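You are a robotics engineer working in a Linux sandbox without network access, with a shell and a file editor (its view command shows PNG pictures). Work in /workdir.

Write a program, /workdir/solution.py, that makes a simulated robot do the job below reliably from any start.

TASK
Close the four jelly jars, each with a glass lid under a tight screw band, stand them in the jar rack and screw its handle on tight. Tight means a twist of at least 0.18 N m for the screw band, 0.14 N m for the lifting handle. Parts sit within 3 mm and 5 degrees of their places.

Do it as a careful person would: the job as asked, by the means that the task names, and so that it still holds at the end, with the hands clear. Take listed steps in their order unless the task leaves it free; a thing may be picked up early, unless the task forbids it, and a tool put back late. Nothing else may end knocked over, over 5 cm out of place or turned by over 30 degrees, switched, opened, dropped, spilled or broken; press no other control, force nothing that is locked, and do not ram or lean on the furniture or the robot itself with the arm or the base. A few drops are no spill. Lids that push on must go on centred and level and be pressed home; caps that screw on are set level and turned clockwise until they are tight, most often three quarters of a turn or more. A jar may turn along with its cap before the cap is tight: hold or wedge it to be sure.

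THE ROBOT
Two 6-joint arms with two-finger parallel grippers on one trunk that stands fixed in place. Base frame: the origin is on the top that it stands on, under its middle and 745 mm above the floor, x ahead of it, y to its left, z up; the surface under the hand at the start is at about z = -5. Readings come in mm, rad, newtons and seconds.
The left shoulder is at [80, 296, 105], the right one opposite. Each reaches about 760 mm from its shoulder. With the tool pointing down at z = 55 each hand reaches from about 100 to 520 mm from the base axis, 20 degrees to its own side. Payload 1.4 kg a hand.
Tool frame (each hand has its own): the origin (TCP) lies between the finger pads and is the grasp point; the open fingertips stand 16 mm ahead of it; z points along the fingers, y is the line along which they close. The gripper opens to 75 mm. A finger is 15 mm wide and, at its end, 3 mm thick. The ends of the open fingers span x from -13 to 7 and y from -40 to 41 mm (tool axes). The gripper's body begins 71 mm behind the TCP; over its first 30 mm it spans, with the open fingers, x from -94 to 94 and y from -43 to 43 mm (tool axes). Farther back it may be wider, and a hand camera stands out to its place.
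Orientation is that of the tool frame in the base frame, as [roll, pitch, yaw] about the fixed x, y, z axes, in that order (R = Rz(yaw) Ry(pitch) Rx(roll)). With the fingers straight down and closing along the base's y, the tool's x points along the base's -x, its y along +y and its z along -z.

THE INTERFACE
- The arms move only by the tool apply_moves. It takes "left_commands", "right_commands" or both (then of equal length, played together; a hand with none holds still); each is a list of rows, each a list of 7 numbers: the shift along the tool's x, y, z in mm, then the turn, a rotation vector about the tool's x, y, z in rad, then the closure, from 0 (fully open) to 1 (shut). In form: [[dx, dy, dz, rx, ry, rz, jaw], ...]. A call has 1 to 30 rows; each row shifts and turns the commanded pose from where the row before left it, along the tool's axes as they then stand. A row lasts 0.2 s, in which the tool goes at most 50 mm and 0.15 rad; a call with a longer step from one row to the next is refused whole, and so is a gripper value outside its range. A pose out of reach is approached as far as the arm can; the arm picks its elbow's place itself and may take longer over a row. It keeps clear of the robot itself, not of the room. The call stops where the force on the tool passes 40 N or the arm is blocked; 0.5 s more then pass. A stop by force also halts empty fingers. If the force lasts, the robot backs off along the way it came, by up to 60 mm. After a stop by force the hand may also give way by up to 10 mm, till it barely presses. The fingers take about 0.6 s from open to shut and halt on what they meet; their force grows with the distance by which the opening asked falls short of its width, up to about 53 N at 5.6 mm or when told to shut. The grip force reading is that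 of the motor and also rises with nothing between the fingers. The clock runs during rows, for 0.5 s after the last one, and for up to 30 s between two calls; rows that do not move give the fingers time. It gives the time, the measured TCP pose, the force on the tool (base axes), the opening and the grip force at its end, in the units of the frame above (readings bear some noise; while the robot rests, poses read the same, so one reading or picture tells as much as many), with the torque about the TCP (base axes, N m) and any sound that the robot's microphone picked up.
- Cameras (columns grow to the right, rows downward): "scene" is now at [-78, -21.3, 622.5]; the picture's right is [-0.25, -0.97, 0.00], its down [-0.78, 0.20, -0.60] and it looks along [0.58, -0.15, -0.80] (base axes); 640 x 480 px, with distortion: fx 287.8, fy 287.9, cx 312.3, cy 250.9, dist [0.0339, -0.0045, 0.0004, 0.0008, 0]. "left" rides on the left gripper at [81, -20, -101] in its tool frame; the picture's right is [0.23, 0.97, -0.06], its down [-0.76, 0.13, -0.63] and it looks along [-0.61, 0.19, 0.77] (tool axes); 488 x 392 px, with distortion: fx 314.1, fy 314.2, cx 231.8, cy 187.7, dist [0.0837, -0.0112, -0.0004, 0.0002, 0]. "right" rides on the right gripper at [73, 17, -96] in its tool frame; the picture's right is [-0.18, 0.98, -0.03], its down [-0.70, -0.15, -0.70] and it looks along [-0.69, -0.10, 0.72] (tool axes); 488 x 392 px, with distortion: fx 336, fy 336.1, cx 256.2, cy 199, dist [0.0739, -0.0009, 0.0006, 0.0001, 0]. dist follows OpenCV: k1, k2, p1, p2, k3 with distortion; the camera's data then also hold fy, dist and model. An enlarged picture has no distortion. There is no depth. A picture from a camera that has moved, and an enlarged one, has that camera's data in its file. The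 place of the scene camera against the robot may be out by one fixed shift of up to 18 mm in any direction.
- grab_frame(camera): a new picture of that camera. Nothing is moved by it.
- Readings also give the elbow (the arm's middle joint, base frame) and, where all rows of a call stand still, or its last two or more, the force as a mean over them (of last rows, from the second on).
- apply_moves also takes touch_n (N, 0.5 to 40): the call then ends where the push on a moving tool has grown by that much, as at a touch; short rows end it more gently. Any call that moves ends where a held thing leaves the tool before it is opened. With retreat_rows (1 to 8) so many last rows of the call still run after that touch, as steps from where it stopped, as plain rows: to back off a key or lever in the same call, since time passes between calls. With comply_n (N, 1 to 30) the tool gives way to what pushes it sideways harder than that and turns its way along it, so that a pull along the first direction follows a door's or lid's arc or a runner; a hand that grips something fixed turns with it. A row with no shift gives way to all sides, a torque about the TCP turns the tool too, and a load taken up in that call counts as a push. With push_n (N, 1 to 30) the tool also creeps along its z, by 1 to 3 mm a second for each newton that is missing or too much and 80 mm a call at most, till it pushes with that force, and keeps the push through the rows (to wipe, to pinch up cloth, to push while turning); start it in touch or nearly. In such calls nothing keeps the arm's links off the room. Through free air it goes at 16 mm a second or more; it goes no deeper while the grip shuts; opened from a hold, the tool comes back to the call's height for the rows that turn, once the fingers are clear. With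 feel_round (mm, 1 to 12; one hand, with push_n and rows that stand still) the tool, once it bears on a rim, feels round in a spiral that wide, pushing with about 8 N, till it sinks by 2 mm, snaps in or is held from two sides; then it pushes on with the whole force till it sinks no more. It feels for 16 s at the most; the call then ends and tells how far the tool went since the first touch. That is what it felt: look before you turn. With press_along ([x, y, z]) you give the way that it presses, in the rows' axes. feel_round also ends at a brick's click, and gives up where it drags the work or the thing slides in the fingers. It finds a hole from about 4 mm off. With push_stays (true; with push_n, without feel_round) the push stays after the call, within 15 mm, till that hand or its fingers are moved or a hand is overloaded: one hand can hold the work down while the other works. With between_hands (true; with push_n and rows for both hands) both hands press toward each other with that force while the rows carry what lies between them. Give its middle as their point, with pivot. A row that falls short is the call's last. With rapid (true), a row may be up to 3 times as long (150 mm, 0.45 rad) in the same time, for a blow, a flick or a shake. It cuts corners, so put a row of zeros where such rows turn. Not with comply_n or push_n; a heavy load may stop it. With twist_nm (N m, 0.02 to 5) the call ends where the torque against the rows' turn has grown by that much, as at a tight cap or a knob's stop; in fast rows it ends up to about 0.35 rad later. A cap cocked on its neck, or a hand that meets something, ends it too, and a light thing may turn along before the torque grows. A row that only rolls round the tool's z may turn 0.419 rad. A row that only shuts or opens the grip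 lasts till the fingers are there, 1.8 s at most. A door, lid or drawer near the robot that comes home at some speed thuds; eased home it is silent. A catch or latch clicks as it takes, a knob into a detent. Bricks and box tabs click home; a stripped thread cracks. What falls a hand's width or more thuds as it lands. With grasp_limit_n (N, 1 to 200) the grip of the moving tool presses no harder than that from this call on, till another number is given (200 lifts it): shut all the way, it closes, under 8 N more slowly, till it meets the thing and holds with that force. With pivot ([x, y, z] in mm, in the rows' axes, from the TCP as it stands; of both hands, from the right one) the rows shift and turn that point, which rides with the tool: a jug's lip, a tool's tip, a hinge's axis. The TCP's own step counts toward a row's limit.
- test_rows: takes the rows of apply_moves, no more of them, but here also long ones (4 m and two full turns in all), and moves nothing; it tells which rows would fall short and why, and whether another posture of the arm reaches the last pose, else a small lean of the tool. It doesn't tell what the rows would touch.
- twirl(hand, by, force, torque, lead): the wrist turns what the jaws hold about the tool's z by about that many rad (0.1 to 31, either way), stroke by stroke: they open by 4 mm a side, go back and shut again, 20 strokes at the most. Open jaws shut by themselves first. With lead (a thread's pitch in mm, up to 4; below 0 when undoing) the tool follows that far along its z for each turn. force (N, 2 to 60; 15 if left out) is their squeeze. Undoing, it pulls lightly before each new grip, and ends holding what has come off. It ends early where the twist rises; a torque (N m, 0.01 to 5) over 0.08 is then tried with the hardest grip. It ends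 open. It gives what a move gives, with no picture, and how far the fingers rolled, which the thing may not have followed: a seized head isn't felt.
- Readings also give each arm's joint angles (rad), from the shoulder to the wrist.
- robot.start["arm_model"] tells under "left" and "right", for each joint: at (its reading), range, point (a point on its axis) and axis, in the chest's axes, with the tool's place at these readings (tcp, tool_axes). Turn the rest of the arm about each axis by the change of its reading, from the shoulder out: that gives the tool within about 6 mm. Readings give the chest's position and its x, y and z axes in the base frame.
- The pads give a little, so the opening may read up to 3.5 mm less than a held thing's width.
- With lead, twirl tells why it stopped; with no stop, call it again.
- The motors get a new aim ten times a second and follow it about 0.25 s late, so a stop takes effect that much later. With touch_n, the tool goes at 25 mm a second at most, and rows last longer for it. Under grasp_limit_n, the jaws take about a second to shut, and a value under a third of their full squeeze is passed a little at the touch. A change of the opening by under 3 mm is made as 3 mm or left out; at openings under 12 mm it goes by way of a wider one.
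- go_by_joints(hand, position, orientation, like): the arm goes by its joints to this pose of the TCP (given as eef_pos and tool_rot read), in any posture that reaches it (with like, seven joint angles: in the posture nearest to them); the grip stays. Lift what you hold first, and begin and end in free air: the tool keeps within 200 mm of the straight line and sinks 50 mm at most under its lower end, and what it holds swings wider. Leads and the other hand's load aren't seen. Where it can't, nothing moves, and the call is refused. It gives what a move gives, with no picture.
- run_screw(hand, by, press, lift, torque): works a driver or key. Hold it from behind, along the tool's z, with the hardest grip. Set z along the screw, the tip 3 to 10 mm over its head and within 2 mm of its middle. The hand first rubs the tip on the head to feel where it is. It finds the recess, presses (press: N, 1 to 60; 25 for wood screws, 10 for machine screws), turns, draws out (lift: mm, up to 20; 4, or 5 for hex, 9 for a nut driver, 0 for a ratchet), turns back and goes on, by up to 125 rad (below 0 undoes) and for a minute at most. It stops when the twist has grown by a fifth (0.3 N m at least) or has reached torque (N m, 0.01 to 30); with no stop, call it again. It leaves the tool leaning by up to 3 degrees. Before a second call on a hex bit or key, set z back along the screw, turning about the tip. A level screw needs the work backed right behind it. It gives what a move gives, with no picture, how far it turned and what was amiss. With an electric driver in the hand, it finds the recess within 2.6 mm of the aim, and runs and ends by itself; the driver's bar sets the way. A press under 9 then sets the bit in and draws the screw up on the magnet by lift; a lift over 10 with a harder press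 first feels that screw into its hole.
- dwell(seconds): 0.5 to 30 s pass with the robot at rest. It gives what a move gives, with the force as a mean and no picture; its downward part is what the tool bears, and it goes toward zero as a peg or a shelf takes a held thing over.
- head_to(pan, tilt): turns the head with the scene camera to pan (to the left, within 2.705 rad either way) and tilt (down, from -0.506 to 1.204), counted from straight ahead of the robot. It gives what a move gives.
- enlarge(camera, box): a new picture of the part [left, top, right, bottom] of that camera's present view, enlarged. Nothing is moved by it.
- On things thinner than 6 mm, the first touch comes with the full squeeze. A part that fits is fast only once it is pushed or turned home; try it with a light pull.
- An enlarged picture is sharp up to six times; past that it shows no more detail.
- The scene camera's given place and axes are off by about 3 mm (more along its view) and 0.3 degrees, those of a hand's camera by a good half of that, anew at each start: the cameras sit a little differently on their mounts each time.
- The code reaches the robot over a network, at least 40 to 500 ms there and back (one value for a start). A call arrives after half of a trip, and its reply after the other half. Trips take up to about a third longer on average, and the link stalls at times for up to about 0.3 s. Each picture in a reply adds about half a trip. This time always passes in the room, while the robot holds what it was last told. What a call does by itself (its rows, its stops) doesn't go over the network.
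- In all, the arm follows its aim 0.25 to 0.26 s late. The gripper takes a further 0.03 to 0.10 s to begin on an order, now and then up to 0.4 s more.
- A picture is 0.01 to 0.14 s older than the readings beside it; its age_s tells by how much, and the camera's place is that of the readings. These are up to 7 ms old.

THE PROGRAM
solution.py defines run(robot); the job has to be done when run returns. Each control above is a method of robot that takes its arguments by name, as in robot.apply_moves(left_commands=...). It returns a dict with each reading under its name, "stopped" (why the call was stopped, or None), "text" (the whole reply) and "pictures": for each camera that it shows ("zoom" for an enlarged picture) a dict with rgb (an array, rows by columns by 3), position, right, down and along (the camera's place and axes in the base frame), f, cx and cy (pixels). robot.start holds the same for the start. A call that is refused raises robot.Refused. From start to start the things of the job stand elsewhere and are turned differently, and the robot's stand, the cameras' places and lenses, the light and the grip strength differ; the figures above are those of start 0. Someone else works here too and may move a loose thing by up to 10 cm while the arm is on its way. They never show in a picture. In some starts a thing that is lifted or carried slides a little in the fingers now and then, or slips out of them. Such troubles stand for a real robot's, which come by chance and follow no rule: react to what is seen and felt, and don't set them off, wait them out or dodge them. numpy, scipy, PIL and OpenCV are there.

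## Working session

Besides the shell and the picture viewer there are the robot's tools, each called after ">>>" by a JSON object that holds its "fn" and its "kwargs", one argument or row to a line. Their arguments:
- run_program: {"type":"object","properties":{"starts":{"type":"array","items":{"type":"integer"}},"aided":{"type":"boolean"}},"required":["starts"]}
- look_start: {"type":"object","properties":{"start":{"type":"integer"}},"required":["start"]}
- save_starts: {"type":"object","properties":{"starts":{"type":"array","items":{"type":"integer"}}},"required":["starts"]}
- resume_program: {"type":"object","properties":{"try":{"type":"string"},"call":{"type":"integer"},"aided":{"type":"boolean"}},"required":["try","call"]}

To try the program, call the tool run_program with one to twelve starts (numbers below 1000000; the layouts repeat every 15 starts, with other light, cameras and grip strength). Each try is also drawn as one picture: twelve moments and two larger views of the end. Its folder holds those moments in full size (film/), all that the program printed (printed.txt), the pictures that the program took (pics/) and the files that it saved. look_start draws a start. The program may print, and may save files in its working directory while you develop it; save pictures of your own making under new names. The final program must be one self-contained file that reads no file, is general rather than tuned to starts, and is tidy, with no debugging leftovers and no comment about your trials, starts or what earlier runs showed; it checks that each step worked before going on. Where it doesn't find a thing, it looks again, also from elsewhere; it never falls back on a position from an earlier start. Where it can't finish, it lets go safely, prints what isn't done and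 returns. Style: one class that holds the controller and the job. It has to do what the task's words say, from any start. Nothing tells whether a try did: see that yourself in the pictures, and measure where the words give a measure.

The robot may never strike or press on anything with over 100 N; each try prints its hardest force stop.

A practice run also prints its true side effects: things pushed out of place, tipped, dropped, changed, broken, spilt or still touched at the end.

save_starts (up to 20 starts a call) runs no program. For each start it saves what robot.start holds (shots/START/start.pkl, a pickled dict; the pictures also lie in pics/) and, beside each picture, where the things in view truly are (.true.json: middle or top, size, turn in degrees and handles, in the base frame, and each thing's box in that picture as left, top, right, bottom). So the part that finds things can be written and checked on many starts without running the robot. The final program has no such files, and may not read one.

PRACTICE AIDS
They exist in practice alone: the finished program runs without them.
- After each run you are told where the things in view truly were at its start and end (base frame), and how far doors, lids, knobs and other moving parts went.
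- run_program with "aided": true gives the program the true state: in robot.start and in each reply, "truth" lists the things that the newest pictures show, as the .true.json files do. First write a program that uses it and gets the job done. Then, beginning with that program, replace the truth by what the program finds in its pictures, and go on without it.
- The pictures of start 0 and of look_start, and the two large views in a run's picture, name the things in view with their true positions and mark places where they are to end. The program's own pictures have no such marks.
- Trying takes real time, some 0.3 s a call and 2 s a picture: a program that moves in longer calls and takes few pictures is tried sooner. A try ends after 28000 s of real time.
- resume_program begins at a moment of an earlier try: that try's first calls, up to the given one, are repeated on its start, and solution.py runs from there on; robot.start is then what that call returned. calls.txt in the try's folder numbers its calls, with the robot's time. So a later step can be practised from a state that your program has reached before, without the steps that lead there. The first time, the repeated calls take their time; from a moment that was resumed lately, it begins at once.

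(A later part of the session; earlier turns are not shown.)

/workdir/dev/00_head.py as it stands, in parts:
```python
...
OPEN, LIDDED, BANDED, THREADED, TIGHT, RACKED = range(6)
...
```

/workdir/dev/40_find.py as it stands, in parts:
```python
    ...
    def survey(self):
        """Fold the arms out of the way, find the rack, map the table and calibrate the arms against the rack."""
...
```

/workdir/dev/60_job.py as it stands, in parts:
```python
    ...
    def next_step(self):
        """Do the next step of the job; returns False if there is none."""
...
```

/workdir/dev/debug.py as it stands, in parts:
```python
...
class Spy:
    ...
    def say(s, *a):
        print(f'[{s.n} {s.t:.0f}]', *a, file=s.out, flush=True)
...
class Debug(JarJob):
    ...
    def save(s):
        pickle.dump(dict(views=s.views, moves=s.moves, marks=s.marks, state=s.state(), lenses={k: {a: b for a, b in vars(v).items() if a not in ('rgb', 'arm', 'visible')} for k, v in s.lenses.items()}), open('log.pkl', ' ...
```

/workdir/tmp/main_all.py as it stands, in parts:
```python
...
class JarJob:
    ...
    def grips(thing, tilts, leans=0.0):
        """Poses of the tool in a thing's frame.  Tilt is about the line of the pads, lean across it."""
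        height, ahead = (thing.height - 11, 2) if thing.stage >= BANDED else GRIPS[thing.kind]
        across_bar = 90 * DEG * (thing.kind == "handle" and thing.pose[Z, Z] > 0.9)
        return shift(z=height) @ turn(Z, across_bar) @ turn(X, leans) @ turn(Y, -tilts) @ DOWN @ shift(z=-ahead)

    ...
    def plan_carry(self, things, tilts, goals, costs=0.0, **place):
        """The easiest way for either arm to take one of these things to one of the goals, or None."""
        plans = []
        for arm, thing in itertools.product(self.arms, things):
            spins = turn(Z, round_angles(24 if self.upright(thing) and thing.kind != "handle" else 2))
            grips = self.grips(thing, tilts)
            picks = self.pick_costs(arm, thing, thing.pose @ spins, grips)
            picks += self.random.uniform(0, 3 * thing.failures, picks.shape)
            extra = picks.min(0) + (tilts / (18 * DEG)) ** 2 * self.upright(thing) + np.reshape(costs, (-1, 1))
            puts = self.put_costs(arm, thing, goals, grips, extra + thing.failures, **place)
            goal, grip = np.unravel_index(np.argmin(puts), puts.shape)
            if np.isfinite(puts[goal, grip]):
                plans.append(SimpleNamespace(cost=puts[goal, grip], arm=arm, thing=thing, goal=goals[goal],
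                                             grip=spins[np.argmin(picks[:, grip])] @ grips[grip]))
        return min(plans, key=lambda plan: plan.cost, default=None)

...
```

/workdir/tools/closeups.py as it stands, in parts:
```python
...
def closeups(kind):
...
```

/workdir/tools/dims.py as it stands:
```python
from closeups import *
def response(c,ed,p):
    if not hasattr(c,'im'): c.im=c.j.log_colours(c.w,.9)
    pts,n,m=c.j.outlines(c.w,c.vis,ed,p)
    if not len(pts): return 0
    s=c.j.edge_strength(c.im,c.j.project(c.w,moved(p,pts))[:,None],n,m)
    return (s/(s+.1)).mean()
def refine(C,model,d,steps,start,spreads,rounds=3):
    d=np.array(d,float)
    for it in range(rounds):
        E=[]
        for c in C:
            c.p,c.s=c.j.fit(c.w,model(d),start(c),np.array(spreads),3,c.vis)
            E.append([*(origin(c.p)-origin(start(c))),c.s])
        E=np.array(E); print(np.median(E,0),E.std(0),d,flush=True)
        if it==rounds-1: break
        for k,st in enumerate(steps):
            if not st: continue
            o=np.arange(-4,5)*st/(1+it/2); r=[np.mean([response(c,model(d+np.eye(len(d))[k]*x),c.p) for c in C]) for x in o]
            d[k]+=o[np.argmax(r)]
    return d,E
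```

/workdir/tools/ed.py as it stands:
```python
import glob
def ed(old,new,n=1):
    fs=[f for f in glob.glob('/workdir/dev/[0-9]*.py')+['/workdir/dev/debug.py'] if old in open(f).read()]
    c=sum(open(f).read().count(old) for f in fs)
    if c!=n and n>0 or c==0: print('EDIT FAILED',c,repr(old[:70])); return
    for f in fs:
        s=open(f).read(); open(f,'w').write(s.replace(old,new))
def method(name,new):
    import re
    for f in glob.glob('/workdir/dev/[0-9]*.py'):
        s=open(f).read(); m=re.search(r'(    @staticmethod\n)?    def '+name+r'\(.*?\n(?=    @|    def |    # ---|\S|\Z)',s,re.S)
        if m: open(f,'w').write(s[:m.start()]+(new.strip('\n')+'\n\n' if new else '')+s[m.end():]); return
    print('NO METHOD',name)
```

```bash
cd /workdir && cat > tmp/e.py <<'E'
import sys,re; sys.path.insert(0,'tools')
from ed import *
ed('''                plans.append(SimpleNamespace(cost=puts[goal, grip], arm=arm, thing=thing, goal=goals[goal],
                                             grip=spins[np.argmin(picks[:, grip])] @ grips[grip]))
''','''                spin = spins[np.argmin(picks[:, grip])]
                plans.append(SimpleNamespace(cost=puts[goal, grip], arm=arm, thing=thing, grip=spin @ grips[grip],
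                                             goal=goals[goal] @ inv(spin)))
''')
E
python tmp/e.py; cat > tools/mockall.sh <<'E'
cd /workdir/tools; export OMP_NUM_THREADS=1 OPENBLAS_NUM_THREADS=1; (python mock.py 'range(0,7)' > ../tmp/o1 2>&1 &  python mock.py "range(7,${1:-14})" > ../tmp/o2 2>&1; wait); tail -qn 20 ../tmp/o1 ../tmp/o2
E
bash tools/mockall.sh
```

```text
0 Rl10:0 Rb10:0 M[180  79  69]22 Lj>10:3 Rl0:0 Rb5:0 M[ 258 -126   86]24 Lj>0:7 Rl5:0 Rb5:0 M[272 -21  97]26 Lj>5:7 Rl0:0 Rb10:0 M[137 -58  64]34 Rj30:3 Rj20:2 Lj20:1 Rj10:0 Lh>64:5 Rh25:2 | sim 788s cpu 20s jar z/tilt [169.  11.]
1 Rl0:0 Rb0:0 M[174 -42  90]25 Rl10:0 Rb10:0 M[148  77  64]31 Lj>15:8 Rl5:0 Rb0:0 M[ 222 -142   47]35 Rj>30:7 Rl0:0 Rb0:0 M[ 245 -199   82]18 Rj15:1 Rj15:1 Rj5:0 Rj5:0 Lh>68:7 Rh20:1 | sim 706s cpu 24s jar z/tilt [148.  11.]
2 Lj>35:8 Lj>0:3 Rl5:0 Rb5:0 M[167   4  40]43 Ll10:0 Lb5:0 M[293 204  56]33 Lj>40:10 Rl15:1 Lb10:0 M[316  74  98]20 Ll20:1 Lb5:4 ERR there is no room for both hands on a jar ['next_step', 'close_jar', 'screw_band', 'plan_meeting', 'plan_meeting'] | sim 505s cpu 15s jar z/tilt [118.   1.]
3 Lj>15:5 Rl0:0 Rb0:0 M[137  -1  43]40 Rj>20:5 Rj>20:6 Lj>5:10 Rl0:0 Rb0:0 M[120 -97  93]27 Rl5:0 Rb0:0 M[ 396 -205   44]26 Rl5:1 Rb10:6 M[ 274 -173   85]22 Rj0:0 Rj0:0 Rj0:0 Rj5:0 Lh>55:7 Rh5:0 | sim 731s cpu 30s jar z/tilt [170.  11.]
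4 Rl0:0 Rb5:0 M[182  24  64]36 Rj>15:4 Lj>5:6 Rl5:0 Rb5:0 M[321 -27  47]30 Lj>5:6 Rl0:1 Rb5:0 M[282  26  63]22 Rl20:1 Rb0:0 M[ 320 -234  112]20 Rj5:0 Rj5:0 Rj0:0 Rj5:0 Lh>55:6 Rh15:1 | sim 670s cpu 23s jar z/tilt [198.   0.]
5 Rl0:0 Rb0:0 M[249 -91  72]30 Rl0:0 Rb10:0 M[124 -64  64]35 Lj>0:6 Rl5:0 Rb5:3 M[133  41  75]33 Rl25:2 Rb>40:14 Lb0:0 M[270 220  62]30 Rj0:0 Rj0:0 Rj0:0 Rj0:1 Rh>84:29 Rh>59:4 Rh10:0 | sim 771s cpu 32s jar z/tilt [147.   0.]
6 Ll0:0 Lb0:0 M[282 230  81]23 Ll10:0 Lb10:0 M[386 224  65]23 Lj>10:7 Ll5:0 Lb5:0 M[358 209  85]26 Lj>20:7 Rl0:0 Rb5:0 M[174  32  67]39 Lj0:0 Lj0:0 Lj0:0 Lj5:0 Lh>99:20 Lh>59:4 Lh20:1 | sim 732s cpu 36s jar z/tilt [191.  11.]
7 Ll0:0 Lb0:0 M[255 178  90]13 Lj>10:4 Rl5:0 Rb5:0 M[213  68  74]28 Lj>50:20 Ll5:0 Lb5:0 M[411 174  83]20 Lj>10:5 Rl>5:7 Ll5:0 Lb10:0 M[263 192  58]23 Lj5:0 Lj5:0 Lj0:0 Lj5:0 Lh>59:4 Lh15:1 | sim 796s cpu 25s jar z/tilt [118.   2.]
8 Ll0:0 Lb0:0 M[145  55  86]24 Lj>0:2 Ll10:0 Lb0:0 M[258 203  86]19 Ll5:1 Lb15:1 M[258 175  96]16 Lj>5:4 Rl5:8 Rb0:0 M[160 -16  59]34 Lj25:3 Lj10:0 Lj5:0 Lj0:0 Lh>63:10 Lh15:1 | sim 631s cpu 28s jar z/tilt [169.  11.]
9 Rl0:0 Rb5:0 M[136  19  49]41 Rj>25:6 Rl10:0 Rb10:0 M[308  98  56]27 Rj>10:6 Rl10:1 Rb5:0 M[ 367 -243   61]41 Rl>40:12 Rl25:2 Rb20:1 M[ 329 -247   56]26 Rj0:0 Rj0:0 Rj0:0 Rj0:3 Rh>129:28 Rh>64:4 Rh20:2 | sim 791s cpu 40s jar z/tilt [175.  11.]
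10 Ll0:0 Lb0:0 M[282 230  81]23 Ll20:1 Lb5:0 M[358 207  74]30 Ll20:2 Lb10:3 M[309 226  79]16 Lj>15:6 Ll25:2 Lb5:6 M[367 150  96]18 Lj0:0 Lj0:0 Lj0:0 Lj10:1 Lh>55:4 Lh15:1 | sim 675s cpu 25s jar z/tilt [168.   0.]
11 Rl5:0 Rb5:0 M[174 -42  90]25 Rl10:0 Rb10:0 M[366 -45  77]24 Lj>5:6 Rl5:0 Rb5:0 M[296 -20  63]28 Rj>10:5 Rl5:0 Rb5:0 M[165 -88  63]34 Rj5:0 Rj5:0 Rj5:0 Rj5:1 Rh>59:6 Rh20:1 | sim 719s cpu 27s jar z/tilt [127.   1.]
12 Lj>5:2 Lj>40:9 Ll0:0 Lb0:0 M[260 233  94]27 Ll10:3 Lb5:0 M[234 111  74]18 Lj>20:5 Rl5:0 Lb0:0 M[177  91  90]16 Ll0:3 Lb0:0 M[288 199  99]16 Lj5:0 Lj5:0 Lj5:0 Lj5:0 ERR no hand gets at a handle ['next_step', 'stand_up', 'relocate'] | sim 663s cpu 25s jar z/tilt [140.  11.]
13 Rl0:0 Rb0:0 M[136  19  49]41 Lj>5:4 Rl0:0 Rb0:0 M[184 122  77]25 Lj>15:6 Rl5:0 Rb5:0 M[ 425 -104   40]45 Rl20:1 Rb>45:15 Rb0:0 M[263 -51  72]25 Rj0:0 Rj0:0 Rj0:0 Rj5:0 Rh>55:4 Rh15:1 | sim 780s cpu 32s jar z/tilt [134.   0.]
```

```bash
cd /workdir && cat > dev/x_run.py <<'E'
def run(robot):
    j=Debug(robot)
    try:
        j.survey()
        while j.next_step() and not any(a.load for a in j.arms) and sum(t.stage==TIGHT for t in j.things)<2: pass
    except Exception as e: print('ERR',e); j.say(traceback.format_exc())
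    finally: j.save(); print(j.spy.t, time.time()-j.spy.t0)
E
tools/build.sh
```

```text
(no output)
```

>>> {"fn": "run_program", "kwargs": {
  "starts": [44,46,51],
  "aided": true
}}

```text
start 44: the program ran to its end; ended at 68 s after 39 calls; force stops 0; side effects: none; picture: runs/016_start44/film.png
truly, at the start (base frame, mm): jar rack middle [290.0, 73.0, 62.0], turned -72.0 degrees; quince jelly jar middle [151.0, 363.0, 37.0], turned -78.0 degrees; glass lid middle [200.0, -179.0, 4.0], turned -89.0 degrees; quince jelly jar middle [263.0, 400.0, 37.0], turned -17.0 degrees; glass lid middle [324.0, -104.0, 4.0], turned 97.0 degrees; quince jelly jar middle [295.0, 252.0, 37.0], turned 81.0 degrees; glass lid middle [137.0, -153.0, 4.0], turned 62.0 degrees; quince jelly jar middle [423.0, 372.0, 37.0], turned 8.0 degrees; glass lid middle [244.0, -82.0, 4.0], turned 174.0 degrees; screw band middle [445.0, -404.0, 7.0], turned 107.0 degrees; screw band middle [146.0, -240.0, 7.0], turned 157.0 degrees; screw band middle [405.0, -97.0, 7.0], turned -3.0 degrees; screw band middle [423.0, -251.0, 7.0], turned -156.0 degrees; lifting handle middle [329.0, 544.0, 7.0], turned -138.0 degrees; copper preserving pan middle [682.0, -361.0, 49.0], turned -65.0 degrees; water bath pot middle [591.0, 569.0, 87.0], turned -95.0 degrees
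truly, at the end (base frame, mm): jar rack middle [290.0, 73.0, 62.0], turned -72.0 degrees; glass lid middle [200.0, -179.0, 4.0], turned -89.0 degrees; quince jelly jar middle [263.0, 400.0, 37.0], turned -17.0 degrees; glass lid middle [324.0, -104.0, 4.0], turned 97.0 degrees; quince jelly jar middle [295.0, 252.0, 37.0], turned 81.0 degrees; glass lid middle [137.0, -153.0, 4.0], turned 62.0 degrees; quince jelly jar middle [423.0, 372.0, 37.0], turned 8.0 degrees; glass lid middle [244.0, -82.0, 4.0], turned 174.0 degrees; screw band middle [445.0, -404.0, 7.0], turned 107.0 degrees; screw band middle [146.0, -240.0, 7.0], turned 157.0 degrees; screw band middle [405.0, -97.0, 7.0], turned -3.0 degrees; screw band middle [423.0, -251.0, 7.0], turned -156.0 degrees; leaflet middle [592.0, 102.0, 129.0], turned -91.0 degrees
ERR 'NoneType' object has no attribute 'max'
67.5 84.29762196540833

start 46: the program ran to its end; ended at 59 s after 39 calls; force stops 0; side effects: none; picture: runs/016_start46/film.png
truly, at the start (base frame, mm): jar rack middle [388.0, -103.0, 61.0], turned 19.0 degrees; quince jelly jar middle [324.0, 180.0, 37.0], turned -168.0 degrees; glass lid middle [170.0, -217.0, 3.0], turned -90.0 degrees; quince jelly jar middle [187.0, 104.0, 37.0], turned 146.0 degrees; glass lid middle [460.0, -361.0, 3.0], turned -108.0 degrees; quince jelly jar middle [435.0, 161.0, 37.0], turned 124.0 degrees; glass lid middle [241.0, -252.0, 3.0], turned -177.0 degrees; quince jelly jar middle [148.0, -39.0, 37.0], turned 58.0 degrees; glass lid middle [227.0, -607.0, 3.0], turned 91.0 degrees; screw band middle [173.0, -566.0, 6.0], turned 29.0 degrees; screw band middle [247.0, -349.0, 6.0], turned 153.0 degrees; screw band middle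 [304.0, -564.0, 6.0], turned -74.0 degrees; lifting handle middle [328.0, 82.0, 6.0], turned 129.0 degrees; water bath pot middle [472.0, 374.0, 87.0], turned -74.0 degrees; leaflet middle [661.0, -108.0, 128.0], turned -91.0 degrees; copper preserving pan middle [609.0, -528.0, 49.0], turned -61.0 degrees
truly, at the end (base frame, mm): jar rack middle [388.0, -103.0, 61.0], turned 19.0 degrees; quince jelly jar middle [324.0, 180.0, 37.0], turned -168.0 degrees; glass lid middle [170.0, -217.0, 3.0], turned -90.0 degrees; quince jelly jar middle [187.0, 104.0, 37.0], turned 146.0 degrees; glass lid middle [460.0, -361.0, 3.0], turned -108.0 degrees; quince jelly jar middle [435.0, 161.0, 37.0], turned 124.0 degrees; glass lid middle [241.0, -252.0, 3.0], turned -177.0 degrees; quince jelly jar middle [148.0, -39.0, 37.0], turned 58.0 degrees; glass lid middle [227.0, -607.0, 3.0], turned 91.0 degrees; screw band middle [173.0, -566.0, 6.0], turned 29.0 degrees; screw band middle [247.0, -349.0, 6.0], turned 153.0 degrees; screw band middle [304.0, -564.0, 6.0], turned -74.0 degrees; screw band middle [402.0, -605.0, 6.0], turned 143.0 degrees; lifting handle middle [328.0, 82.0, 6.0], turned 129.0 degrees; leaflet middle [661.0, -108.0, 128.0], turned -91.0 degrees; water bath pot middle [472.0, 374.0, 87.0], turned -74.0 degrees
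ERR 'NoneType' object has no attribute 'max'
58.1 75.47431516647339

start 51: the program ran to its end; ended at 71 s after 43 calls; force stops 0; side effects: none; picture: runs/016_start51/film.png
truly, at the start (base frame, mm): jar rack middle [265.0, 339.0, 61.0], turned -82.0 degrees; quince jelly jar middle [264.0, 627.0, 37.0], turned -78.0 degrees; glass lid middle [361.0, 69.0, 3.0], turned 171.0 degrees; quince jelly jar middle [50.0, 578.0, 37.0], turned 41.0 degrees; glass lid middle [198.0, -73.0, 3.0], turned -158.0 degrees; quince jelly jar middle [129.0, 814.0, 37.0], turned 171.0 degrees; glass lid middle [296.0, 21.0, 3.0], turned -23.0 degrees; quince jelly jar middle [180.0, 722.0, 37.0], turned -103.0 degrees; glass lid middle [374.0, -64.0, 3.0], turned -37.0 degrees; screw band middle [118.0, 49.0, 6.0], turned -139.0 degrees; screw band middle [249.0, 131.0, 6.0], turned 44.0 degrees; screw band middle [340.0, 202.0, 6.0], turned -99.0 degrees; screw band middle [117.0, 141.0, 6.0], turned -62.0 degrees; lifting handle middle [248.0, 547.0, 6.0], turned -4.0 degrees; leaflet middle [598.0, 398.0, 128.0], turned -69.0 degrees; copper preserving pan middle [674.0, -55.0, 49.0], turned -62.0 degrees
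truly, at the end (base frame, mm): jar rack middle [265.0, 339.0, 61.0], turned -82.0 degrees; glass lid middle [361.0, 69.0, 3.0], turned 171.0 degrees; quince jelly jar middle [50.0, 578.0, 37.0], turned 41.0 degrees; glass lid middle [198.0, -73.0, 3.0], turned -158.0 degrees; quince jelly jar middle [129.0, 814.0, 37.0], turned 171.0 degrees; glass lid middle [296.0, 21.0, 3.0], turned -23.0 degrees; glass lid middle [374.0, -64.0, 3.0], turned -37.0 degrees; screw band middle [118.0, 49.0, 6.0], turned -139.0 degrees; screw band middle [249.0, 131.0, 6.0], turned 44.0 degrees; screw band middle [340.0, 202.0, 6.0], turned -99.0 degrees; screw band middle [117.0, 141.0, 6.0], turned -62.0 degrees; lifting handle middle [248.0, 547.0, 6.0], turned -4.0 degrees; leaflet middle [598.0, 398.0, 128.0], turned -69.0 degrees
ERR 'NoneType' object has no attribute 'max'
70.6 83.90421843528748
```

```bash
cd /workdir && ls && ls dev tools runs && wc -l dev/*.py
```

```text
__pycache__
dev
pics
runs
shots
solution.py
start0
tmp
tools
dev:
00_head.py
10_arm.py
20_plan.py
30_cam.py
40_find.py
45_fit.py
50_carry.py
60_job.py
debug.py
x_run.py
x_survey.py

runs:
002_start1
003_start1
004_start0
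005_start12
005_start4
005_start7
006_start4
007_start4
008_start4
009_start4
010_start4
012_start4
013_start34
014_start34
014_start40
015_start30
015_start31
015_start32
015_start33
015_start35
015_start36
015_start37
015_start38
015_start39
015_start41
015_start42
015_start43
016_start44
016_start46
016_start51

tools:
ana.py
base.py
base2.py
build.sh
closeups.py
dims.py
ed.py
kin.py
lat.py
mock.py
mockall.sh
mont.py
off.py
stock.py
  178 dev/00_head.py
  121 dev/10_arm.py
  143 dev/20_plan.py
  200 dev/30_cam.py
  231 dev/40_find.py
   99 dev/45_fit.py
  183 dev/50_carry.py
  188 dev/60_job.py
   74 dev/debug.py
    7 dev/x_run.py
    3 dev/x_survey.py
 1427 total
```

```bash
cd /workdir && cat dev/00_head.py dev/10_arm.py dev/20_plan.py
```

```text
"""Close four jelly jars, stand them in the jar rack and screw the rack's handle on.

Lengths are in mm and angles in rad.  Poses are 4 x 4 matrices, often stacked.  The world
frame has the axes of the robot's base and z = 0 on the table.
"""
import itertools
from types import SimpleNamespace

import cv2
import numpy as np
from numpy.linalg import inv, norm
from scipy.optimize import least_squares
from scipy.spatial import cKDTree
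from scipy.spatial.transform import Rotation

X, Y, Z = 0, 1, 2
DEG = np.pi / 180

# The robot.
SIDES = {"left": -1, "right": 1}
JOINT_MIN = np.array([-2.583, -1.536, 0.6, -1.536, 0.25, -2.059])
JOINT_MAX = np.array([3.019, 2.059, 2.9, 1.536, 2.9, 2.059])
PARKED = np.array([0.0, -0.55, 1.52, 0.55, np.pi / 2, 0.0])
DOWN = np.diag([-1.0, 1.0, -1.0, 1.0])
FULL_OPENING = 75.0

# The rack.
PLATE_RADIUS, PLATE_TOP = 110.0, 4.0
HOLE_PITCH = 13.2
RING_OFFSET, RING_HEIGHT = 49.5, 23.5
POST_TOP = 131.0

# Radius and height of each kind of thing.
SIZES = {"jar": (28.0, 82.0), "lid": (21.5, 15.0), "band": (26.0, 21.0), "handle": (31.0, 42.0),
         "rack": (PLATE_RADIUS, PLATE_TOP + RING_HEIGHT)}
FINGER_SECTIONS = [((-2, 8), (-0.5, 4), 17), ((-70, 11), (-0.5, 27), -60)]
OPEN, LIDDED, BANDED, THREADED, TIGHT, RACKED = range(6)
BAR_HEIGHT = 33.4
HEAD_PANS = (0.0, -0.65, 0.65)
COUNTS = {"jar": 4, "lid": 4, "band": 4, "handle": 1}
CLUTTER_HEIGHT = 270.0
GRIPS = {"jar": (48, 0), "lid": (10, 10), "band": (11, 8), "handle": (BAR_HEIGHT, 9)}
WIDTHS = {"jar": (54.5, 50.4), "lid": (41.2,), "band": (50.4,), "handle": (59, 16)}
SEATS = {"lid": (76.0, 6.0), "band": (79.0, 12.0), "handle": (125.0, 6.0)}
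GOOD_FIT = 0.55
LIFT = 18.0
SQUEEZE = 40
ROLL = 1.9
BAND_PITCH = 3.6
HOLD_HEIGHT = 27.0
CELL = 10.0
CELLS = np.moveaxis(np.mgrid[-100:1000:CELL, -1100:1100:CELL, 0:1][..., 0], 0, -1)


def shift(x=0.0, y=0.0, z=0.0):
    """Translations; the arguments broadcast."""
    x, y, z = np.broadcast_arrays(x, y, z)
    pose = np.tile(np.eye(4), x.shape + (1, 1))
    pose[..., X, 3], pose[..., Y, 3], pose[..., Z, 3] = x, y, z
    return pose


def shift_to(points):
    return shift(*np.moveaxis(np.asarray(points, float), -1, 0))


def turn(axis, angle):
    """Rotations about a coordinate axis."""
    pose = np.tile(np.eye(4), np.shape(angle) + (1, 1))
    a, b = (axis + 1) % 3, (axis + 2) % 3
    pose[..., a, a] = pose[..., b, b] = np.cos(angle)
    pose[..., b, a], pose[..., a, b] = np.sin(angle), -np.sin(angle)
    return pose


def pose_of(rotation, position):
    pose = shift_to(position)
    pose[..., :3, :3] = rotation.as_matrix()
    return pose


def small_move(change):
    """The pose for a shift and a rotation vector."""
    return pose_of(Rotation.from_rotvec(change[..., 3:]), change[..., :3])


def rotation_vector(pose):
    return Rotation.from_matrix(pose[..., :3, :3]).as_rotvec()


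def origin(pose):
    return pose[..., :3, 3]


def moved(pose, points):
    """Points (n x 3) given in each of the poses, in the poses' parent frame."""
    return np.asarray(points, float) @ np.swapaxes(pose[..., :3, :3], -1, -2) + origin(pose)[..., None, :]


def round_angles(count):
    return np.arange(count) * 2 * np.pi / count


def circle(radius, height=0.0, count=48):
    angles = round_angles(count)
    return np.stack([radius * np.cos(angles), radius * np.sin(angles), np.full(count, height)], -1)


def apart(first, second):
    """Distances between points as seen from above."""
    return norm(np.asarray(first)[..., :2] - np.asarray(second)[..., :2], axis=-1)


def levelled(pose, height):
    """The upright pose at that height with the place and heading of a pose."""
    return shift(*origin(pose)[:2], height) @ turn(Z, np.arctan2(-pose[X, Y], pose[Y, Y]))


def rims(*sizes):
    """Points on circles round the z axis, each given by radius and height."""
    return np.vstack([circle(radius, height, 72) for radius, height in sizes])


HEADINGS = turn(Z, round_angles(24))
BALL = np.concatenate([np.roll(circle(1.0, count=12), k, axis=1) for k in range(3)])

# The ways each kind of thing may rest on the table, the usual one first.
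RESTS = {"jar": [shift(), shift(z=28) @ turn(Y, -90 * DEG) @ shift(z=-41)], "lid": [shift()], "band": [shift()],
         "handle": [shift(z=8.7) @ turn(Y, -99 * DEG) @ shift(z=-BAR_HEIGHT), shift()]}

# The colour by which each kind is first picked out, and the least share of it.
HUES = {"jar": ("red", 0.15), "lid": ("pale", 0.6), "band": ("gold", 0.15), "handle": ("red", 0.7)}

# For measuring: convex bodies whose outlines show as edges, each with the mix of log colours that falls
# across its outline (None: any change of colour).
REDNESS, GOLDNESS = (1.0, -1.0, 0.0), (0.8, 0.0, -0.8)
EDGES = {
    "jar": [(rims((24.5, 0), (27.75, 3), (27.75, 57), (20.6, 81.3), (19.9, 82)), None), (rims((17.1, 68)), REDNESS)],
    "lid": [(rims((21.15, 6.1), (21.15, 13), (19.7, 15)), None), (rims((21.15, 8.6), (21.15, 13), (19.7, 15)), None)],
    "band": [(rims((25.3, 0), (25.3, 18.2), (23.9, 21)), GOLDNESS), (rims((16.1, 21)), None)],
    "handle": [(moved(shift(z=BAR_HEIGHT) @ turn(X, np.pi / 2), rims((7, -30), (8.7, -27), (8.7, 27), (7, 30))), REDNESS),
               (rims((12, 0), (12, 13.5), (6, 22)), None)],
    "ring": [(rims((29.3, RING_HEIGHT)), None), (rims((31.5, RING_HEIGHT)), None)],
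    "stud": [(rims((4, 0), (4, -10)), None), (rims((4, 0)), None), (rims((6, -10), (6, -40)), None)],
}


class JarJob:
    """Controls both arms and the cameras, and does the job.  A step that fails raises RuntimeError."""

    def __init__(self, robot):
        self.robot = robot
        self.reading = robot.start
        self.random = np.random.default_rng(0)
        self.lenses = {name: self.lens(picture) for name, picture in robot.start["pictures"].items()}
        self.arms = [self.new_arm(name) for name in SIDES]
        self.scene_lift = 0.0
        self.table_colours = {}
        self.on_table = self.searchable = np.zeros(CELLS.shape[:2], bool)
        self.things = [self.new_thing(kind) for kind, count in COUNTS.items() for _ in range(count)]
        self.rack = None
        self.clutter = np.zeros((0, 4))

    def new_arm(self, name):
        command = self.read_pose(name)
        foot, mount = shift(60.0, -300.0 * SIDES[name], 105.0), inv(command) @ self.lenses[name].given
        return SimpleNamespace(
            name=name, side=SIDES[name], command=command, opening=FULL_OPENING, width=FULL_OPENING,
            offsets=np.zeros(6), given_foot=foot, foot=foot, given_mount=mount, mount=mount, load=None, load_pose=None)

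    @staticmethod
    def new_thing(kind):
        radius, height = SIZES[kind]
        return SimpleNamespace(kind=kind, radius=radius, height=height, pose=None, lost=True, stage=OPEN, failures=0)

    def other(self, arm):
        return self.arms[arm is self.arms[0]]

    # ---------------------------------------------------------------- kinematics

    @staticmethod
    def base(arm):
        return origin(arm.foot)

    def links(self, arm, joints):
        """World poses of upper arm, forearm, wrist and tool at these joint angles."""
        q, side = np.moveaxis(joints, -1, 0), arm.side
        upper = arm.foot @ turn(Z, side * q[0]) @ shift(20) @ turn(Y, q[1])
        fore = upper @ shift(z=264) @ turn(Y, q[2])
        wrist = fore @ shift(-60, 0, 245) @ turn(Y, q[3]) @ shift(z=73.7)
        tool = wrist @ turn(X, side * (q[4] - np.pi / 2)) @ turn(Z, side * q[5]) @ shift(44, 0, 166.6)
        return upper, fore, wrist, tool

    def angles(self, arm, poses):
        """Joint angles for world poses of the tool, without regard to their limits."""
        poses = inv(arm.foot) @ poses
        wrist = origin(poses @ shift(-44, 0, -166.6))
        heading = np.arctan2(wrist[..., Y], wrist[..., X])
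        local = turn(Z, -heading) @ poses
        pitch = (np.arctan2(local[..., X, Z], local[..., Z, Z]) + 1) % (2 * np.pi) - 1
        lean = np.arcsin(np.clip(-local[..., Y, Z], -1, 1))
        roll = np.arctan2(local[..., Y, X], local[..., Y, Y])
        out = np.hypot(wrist[..., X], wrist[..., Y]) - 20 - 73.7 * np.sin(pitch)
        up = wrist[..., Z] - 73.7 * np.cos(pitch)
        upper, fore, crank = 264.0, np.hypot(60, 245), np.arctan2(60, 245)
        bend = np.arccos(np.clip((out ** 2 + up ** 2 - upper ** 2 - fore ** 2) / (2 * upper * fore), -1, 1))
        shoulder = np.arctan2(out, up) - np.arctan2(fore * np.sin(bend), upper + fore * np.cos(bend))
        return np.stack([arm.side * heading, shoulder, bend + crank, pitch - shoulder - bend - crank,
                         np.pi / 2 + arm.side * lean, arm.side * roll], -1)

    def solve(self, arm, poses):
        """True joint angles for world poses of the tool; NaN where they are out of reach."""
        joints = self.angles(arm, poses)
        return np.where(self.joint_room(arm, joints)[..., None] > 0.015, joints, np.nan)

    @staticmethod
    def joint_room(arm, joints):
        motors = joints - arm.offsets
        return np.minimum(motors - JOINT_MIN, JOINT_MAX - motors).min(-1)

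    def read_pose(self, name):
        rotation = Rotation.from_euler("xyz", self.reading[name + "_tool_rot"])
        return pose_of(rotation, self.reading[name + "_eef_pos"])

    def joints(self, arm, read_pose=None):
        """True joint angles, now or where the motors read that pose."""
        read_pose = self.read_pose(arm.name) if read_pose is None else read_pose
        return self.angles(arm, arm.foot @ inv(arm.given_foot) @ read_pose) + arm.offsets

    def tool(self, arm, read_pose=None):
        """True world pose of the tool, now or where the motors read that pose."""
        return self.links(arm, self.joints(arm, read_pose))[-1]

    # ---------------------------------------------------------------- moving

    def send(self, arm, steps, **options):
        """One call of apply_moves; returns why the robot stopped, if it did."""
        rows = [[*map(float, step), float(1 - arm.opening / FULL_OPENING)] for step in steps]
        self.reading = self.robot.apply_moves(**{arm.name + "_commands": rows}, **options)
        arm.width = self.reading[arm.name + "_grip_width"]
        if self.reading["stopped"]:
            arm.command = self.read_pose(arm.name)
        return self.reading["stopped"]

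    def play(self, arm, joints, **options):
        """Drive through rows of true joint angles; returns why the robot stopped, if it did."""
        commands = arm.given_foot @ inv(arm.foot) @ self.links(arm, joints - arm.offsets)[-1]
        for first in range(0, len(commands), 30):
            part = commands[first:first + 30]
            steps = inv(np.concatenate([[arm.command], part[:-1]])) @ part
            arm.command = part[-1]
            stopped = self.send(arm, np.hstack([origin(steps), rotation_vector(steps)]), **options)
            if stopped:
                return stopped
        return None

    def timed(self, arm, path, speed):
        """Rows along a finely sampled path of joint angles, eased at both ends; speed 1 is the limit."""
        poses = self.links(arm, path)[-1]
        steps = inv(poses[:-1]) @ poses[1:]
        effort = np.maximum(norm(origin(steps), axis=1) / 50, norm(rotation_vector(steps), axis=1) / 0.15)
        clock = np.concatenate([[0], np.cumsum(effort / speed + 1e-6)])
        ticks = np.linspace(0, clock[-1], int(clock[-1]) + 2)
        ticks = np.sort([*ticks[1:], 0.3 * ticks[1], ticks[-1] - 0.3 * ticks[1]])
        return np.stack([np.interp(ticks, clock, column) for column in path.T], -1)

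    def follow(self, arm, legs, speed):
        stopped = self.play(arm, np.concatenate([self.timed(arm, leg, speed) for leg in legs]))
        if stopped:
            raise RuntimeError(f"the {arm.name} arm was stopped ({stopped})")

    def straight(self, arm, goal, speed=0.4):
        """Move the tool along a straight line."""
        start = self.tool(arm, arm.command)
        step, share = inv(start) @ goal, np.linspace(0, 1, 21)[:, None]
        poses = start @ pose_of(Rotation.from_rotvec(share * rotation_vector(step)), share * origin(step))
        path = self.angles(arm, poses)
        if self.joint_room(arm, path).min() < -0.04 or np.abs(np.diff(path, axis=0)).max() > 0.3:
            raise RuntimeError(f"a straight move is out of the {arm.name} arm's reach")
        self.follow(arm, [path], speed)

    def settle(self, arm, goal, within=0.4):
        """Move to a pose in free air and take out what the soft joints fall short."""
        self.straight(arm, goal)
        for _ in range(3):
            error = inv(goal) @ self.tool(arm)
            if norm(origin(error)) < within and norm(rotation_vector(error)) < 2 * within * DEG:
                break
            arm.command = self.read_pose(arm.name)
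            self.straight(arm, goal)

    def set_fingers(self, arm, opening, force=200):
        arm.opening = min(opening, FULL_OPENING)
        self.send(arm, np.zeros((2, 6)), grasp_limit_n=force)

    def park(self, arm):
        if np.abs(self.joints(arm) - PARKED).max() > 0.2:
            self.travel(arm, PARKED)

    # ---------------------------------------------------------------- keeping clear

    @staticmethod
    def hand_spheres(arm, width):
        """Rows of x, y, z and radius that fill the hand, in the tool frame; the fingers come first."""
        finger = [(3, 2, 12, 4), (2, 4, 0, 6), (-11, 4, -2, 5), (1, 6, -15, 7), (-23, 6, -16, 7), (0, 9, -32, 9),
                  (-18, 9, -32, 9), (-36, 9, -32, 9), (-3, 11, -56, 12), (-30, 11, -56, 12), (-54, 11, -56, 12)]
        spheres = [(x, side * (width / 2 + y), z, r) for x, y, z, r in finger for side in (-1, 1)]
        spheres += [(x, y, -88, 22) for x in (-75, -44, -13) for y in (-23, 23)]
        spheres += [(-44, 0, -130, 38), (-44, 0, -167, 42)]
        camera = origin(arm.mount) + (8, 0, -11)
        return np.array(spheres + [(*camera, 20), (20, camera[Y] / 2, -115, 13), (50, camera[Y], -115, 13)])

    @staticmethod
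    def thing_spheres(thing):
        """Rows of x, y, z and radius that fill a thing, in its own frame."""
        if thing.kind == "handle":
            return np.array([(0, 0, 10, 14), (0, -22, 34, 9), (0, 0, 34, 9), (0, 22, 34, 9)], float)
        size = min(thing.height / 2, 13)
        rings = [circle(thing.radius - size + 1, z, 6) for z in {size, thing.height / 2, thing.height - size}]
        return np.insert(np.concatenate(rings), 3, size, axis=1)

    def spheres(self, arm, joints, width=None, load=None):
        """World centres and radii of spheres that fill load, hand and arm, and how many may graze the table."""
        upper, fore, wrist, tool = self.links(arm, joints)
        hand = self.hand_spheres(arm, arm.width if width is None else width)
        thing, held = load or (arm.load, arm.load_pose)
        grazing = 16
        if thing:
            carried = self.thing_spheres(thing)
            hand = np.vstack([np.column_stack([moved(held, carried[:, :3]), carried[:, 3]]), hand])
            grazing += len(carried)
        parts = [(tool, hand), (wrist, np.array([(-42, 0, 0, 38), (-25, 0, -40, 42), (0, 0, -74, 45)])),
                 (fore, np.array([(-60, 0, z, 42) for z in (40, 95, 145, 195)])),
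                 (upper, np.array([(0, 0, 205, 42), (0, 0, 264, 52)]))]
        centres = np.concatenate([moved(frame, rows[:, :3]) for frame, rows in parts], -2)
        return centres, np.concatenate([rows[:, 3] for _, rows in parts]), grazing

    def fixtures(self):
        """Upright cylinders, as rows of x, y, radius and top, round the head's pole and the arms' feet."""
        middle = (self.base(self.arms[0]) + self.base(self.arms[1]))[:2] / 2 - (60, 0)
        rows = [(*(middle - (28, 0)), 32, 250), (*middle, 55, 45)]
        for arm in self.arms:
            x, y, _ = self.base(arm)
            rows += [(x + 5, y, 55, 160), (x - 5, y - 70, 55, 22), (x - 5, y + 70, 55, 22)]
        return rows

    def obstacles(self, ignore=()):
        """Upright cylinders, as rows of x, y, radius and top, round everything on the table."""
        rows = self.fixtures()
        for thing in self.known():
            if not any(thing is other for other in ignore):
                x, y, z = self.middle(thing)
                standing = abs(thing.pose[Z, Z]) > 0.9
                radius = thing.radius if standing else np.hypot(thing.radius, thing.height / 2)
                rows.append((x, y, radius, z + thing.height / 2 if standing else 2 * z))
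        x, y, _ = origin(self.rack)
        rows += [(x, y, PLATE_RADIUS, PLATE_TOP + RING_HEIGHT), (x, y, 7, POST_TOP)]
        return np.vstack([rows, self.clutter])

    def clearance(self, arm, joints, ignore=(), width=None, load=None, others_joints=PARKED, grazing=True):
        """Least distance from load, hand and arm to anything else, for each row of joint angles."""
        centres, radii, low = self.spheres(arm, joints, width, load)
        cylinders = self.obstacles(ignore)
        aside = np.hypot(centres[..., None, X] - cylinders[:, 0], centres[..., None, Y] - cylinders[:, 1])
        aside, above = aside - cylinders[:, 2], centres[..., None, Z] - cylinders[:, 3]
        gaps = np.where((aside > 0) & (above > 0), np.hypot(aside, above), np.maximum(aside, above)).min(-1)
        unseen = max((thing.height + 5 for thing in self.missing()), default=0)
        gaps = np.minimum(gaps, centres[..., Z] - unseen + 25 * grazing * (np.arange(len(radii)) < low))
        other_centres, other_radii, _ = self.spheres(self.other(arm), others_joints)
        distances, nearest = cKDTree(other_centres).query(centres, k=6)
        return (np.minimum(gaps, (distances - other_radii[nearest]).min(-1)) - radii).min(-1)

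    def strain(self, arm, poses, costs=0.0, **scene):
        """Add to the costs of candidates how awkward each is; its poses lie along the last axis of the stack.
        Those that are impossible, or among many far from the best, get inf."""
        joints = self.solve(arm, poses).reshape(-1, poses.shape[-3], 6)
        wrist = ((joints[..., 4] - np.pi / 2) ** 2 + 0.25 * joints[..., 5] ** 2).mean(-1)
        cramped = (np.maximum(0.14 - self.joint_room(arm, joints).min(-1), 0) / 0.05) ** 2
        least = np.broadcast_to(costs, poses.shape[:-3]).ravel() + wrist + cramped
        order = np.argsort(least)[:np.isfinite(least).sum()]
        totals = np.full(len(least), np.inf)
        for batch in np.split(order, range(400, len(order), 400)):
            if not len(batch) or least[batch[0]] > totals.min():
                break
            gap = self.clearance(arm, joints[batch], **scene).min(-1)
            totals[batch] = least[batch] + np.where(gap > 1, (np.maximum(22 - gap, 0) / 6) ** 2, np.inf)
        return totals.reshape(poses.shape[:-3])

    def waypoints(self, arm, joints):
        """Joint angles of poses above and behind a pose, to pass through on the way to or from it."""
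        pose = self.links(arm, joints)[-1]
        plane = shift_to(origin(pose)) @ turn(Z, arm.side * joints[0])
        up, back, pitch = np.array(list(itertools.product((0, 30, 60, 100, 150, 220), (0, 60, 150),
                                                          (0, 0.2, 0.4, 0.7)))).T
        found = self.solve(arm, plane @ shift(-back, 0, up) @ turn(Y, -pitch) @ inv(plane) @ pose)[1:]
        return np.vstack([joints, found[np.isfinite(found[:, 0])]])

    def travel(self, arm, goal, margin=25.0):
        """Go to joint angles or a pose by a short way that keeps clear of everything."""
        goal = self.solve(arm, goal) if goal.ndim == 2 else goal
        if np.isnan(goal).any():
            raise RuntimeError(f"a pose is out of the {arm.name} arm's reach")
        start = self.joints(arm, arm.command)
        scene = dict(others_joints=self.joints(self.other(arm)), grazing=False)
        ends = np.array([start, goal])
        end_gaps, end_points = self.clearance(arm, ends, **scene), origin(self.links(arm, ends)[-1])
        levers = np.array([400, 400, 350, 250, 200, 100])

        def crowding(first, last):
            path = np.linspace(first, last, int(norm((last - first) * levers) / 20) + 2)
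            gaps = self.clearance(arm, path, **scene)
            from_ends = norm(origin(self.links(arm, path)[-1])[:, None] - end_points, axis=-1)
            escape = np.minimum(0.4 * from_ends, np.maximum(-end_gaps, 0))
            wanted = np.minimum(margin, (end_gaps + escape + 0.2 * from_ends).min(-1))
            if (gaps < np.minimum(wanted - 3, wanted / 2)).any():
                return np.inf
            return 4 * np.maximum(wanted - gaps, 0).max() ** 2

        def tipping(joints):
            if not arm.load:
                return np.zeros(len(joints))
            return 3000 * (1 - (self.links(arm, joints)[-1] @ arm.load_pose)[:, Z, Z]) * (arm.load.kind == "jar")

        outs, ins = self.waypoints(arm, start), self.waypoints(arm, goal)
        lengths = ((norm((outs - start) * levers, axis=1) + tipping(outs))[:, None]
                   + norm((outs[:, None] - ins) * levers, axis=2) * 0.9
                   + norm((ins - goal) * levers, axis=1) + tipping(ins))
        out_costs, in_costs, best, corners = {}, {}, np.inf, None
        for i, j in zip(*np.unravel_index(np.argsort(lengths, axis=None), lengths.shape)):
            if lengths[i, j] >= best:
                break
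            if i not in out_costs:
                out_costs[i] = crowding(start, outs[i])
            if j not in in_costs:
                in_costs[j] = crowding(ins[j], goal)
            cost = lengths[i, j] + out_costs[i] + in_costs[j]
            if cost < best and (cost := cost + crowding(outs[i], ins[j])) < best:
                best, corners = cost, [start] + [outs[i]] * int(i > 0) + [ins[j]] * int(j > 0) + [goal]
        if corners is None:
            raise RuntimeError(f"there is no free way for the {arm.name} arm")
        self.follow(arm, [np.linspace(a, b, 41) for a, b in zip(corners, corners[1:])], 0.7 if arm.load else 0.88)
```

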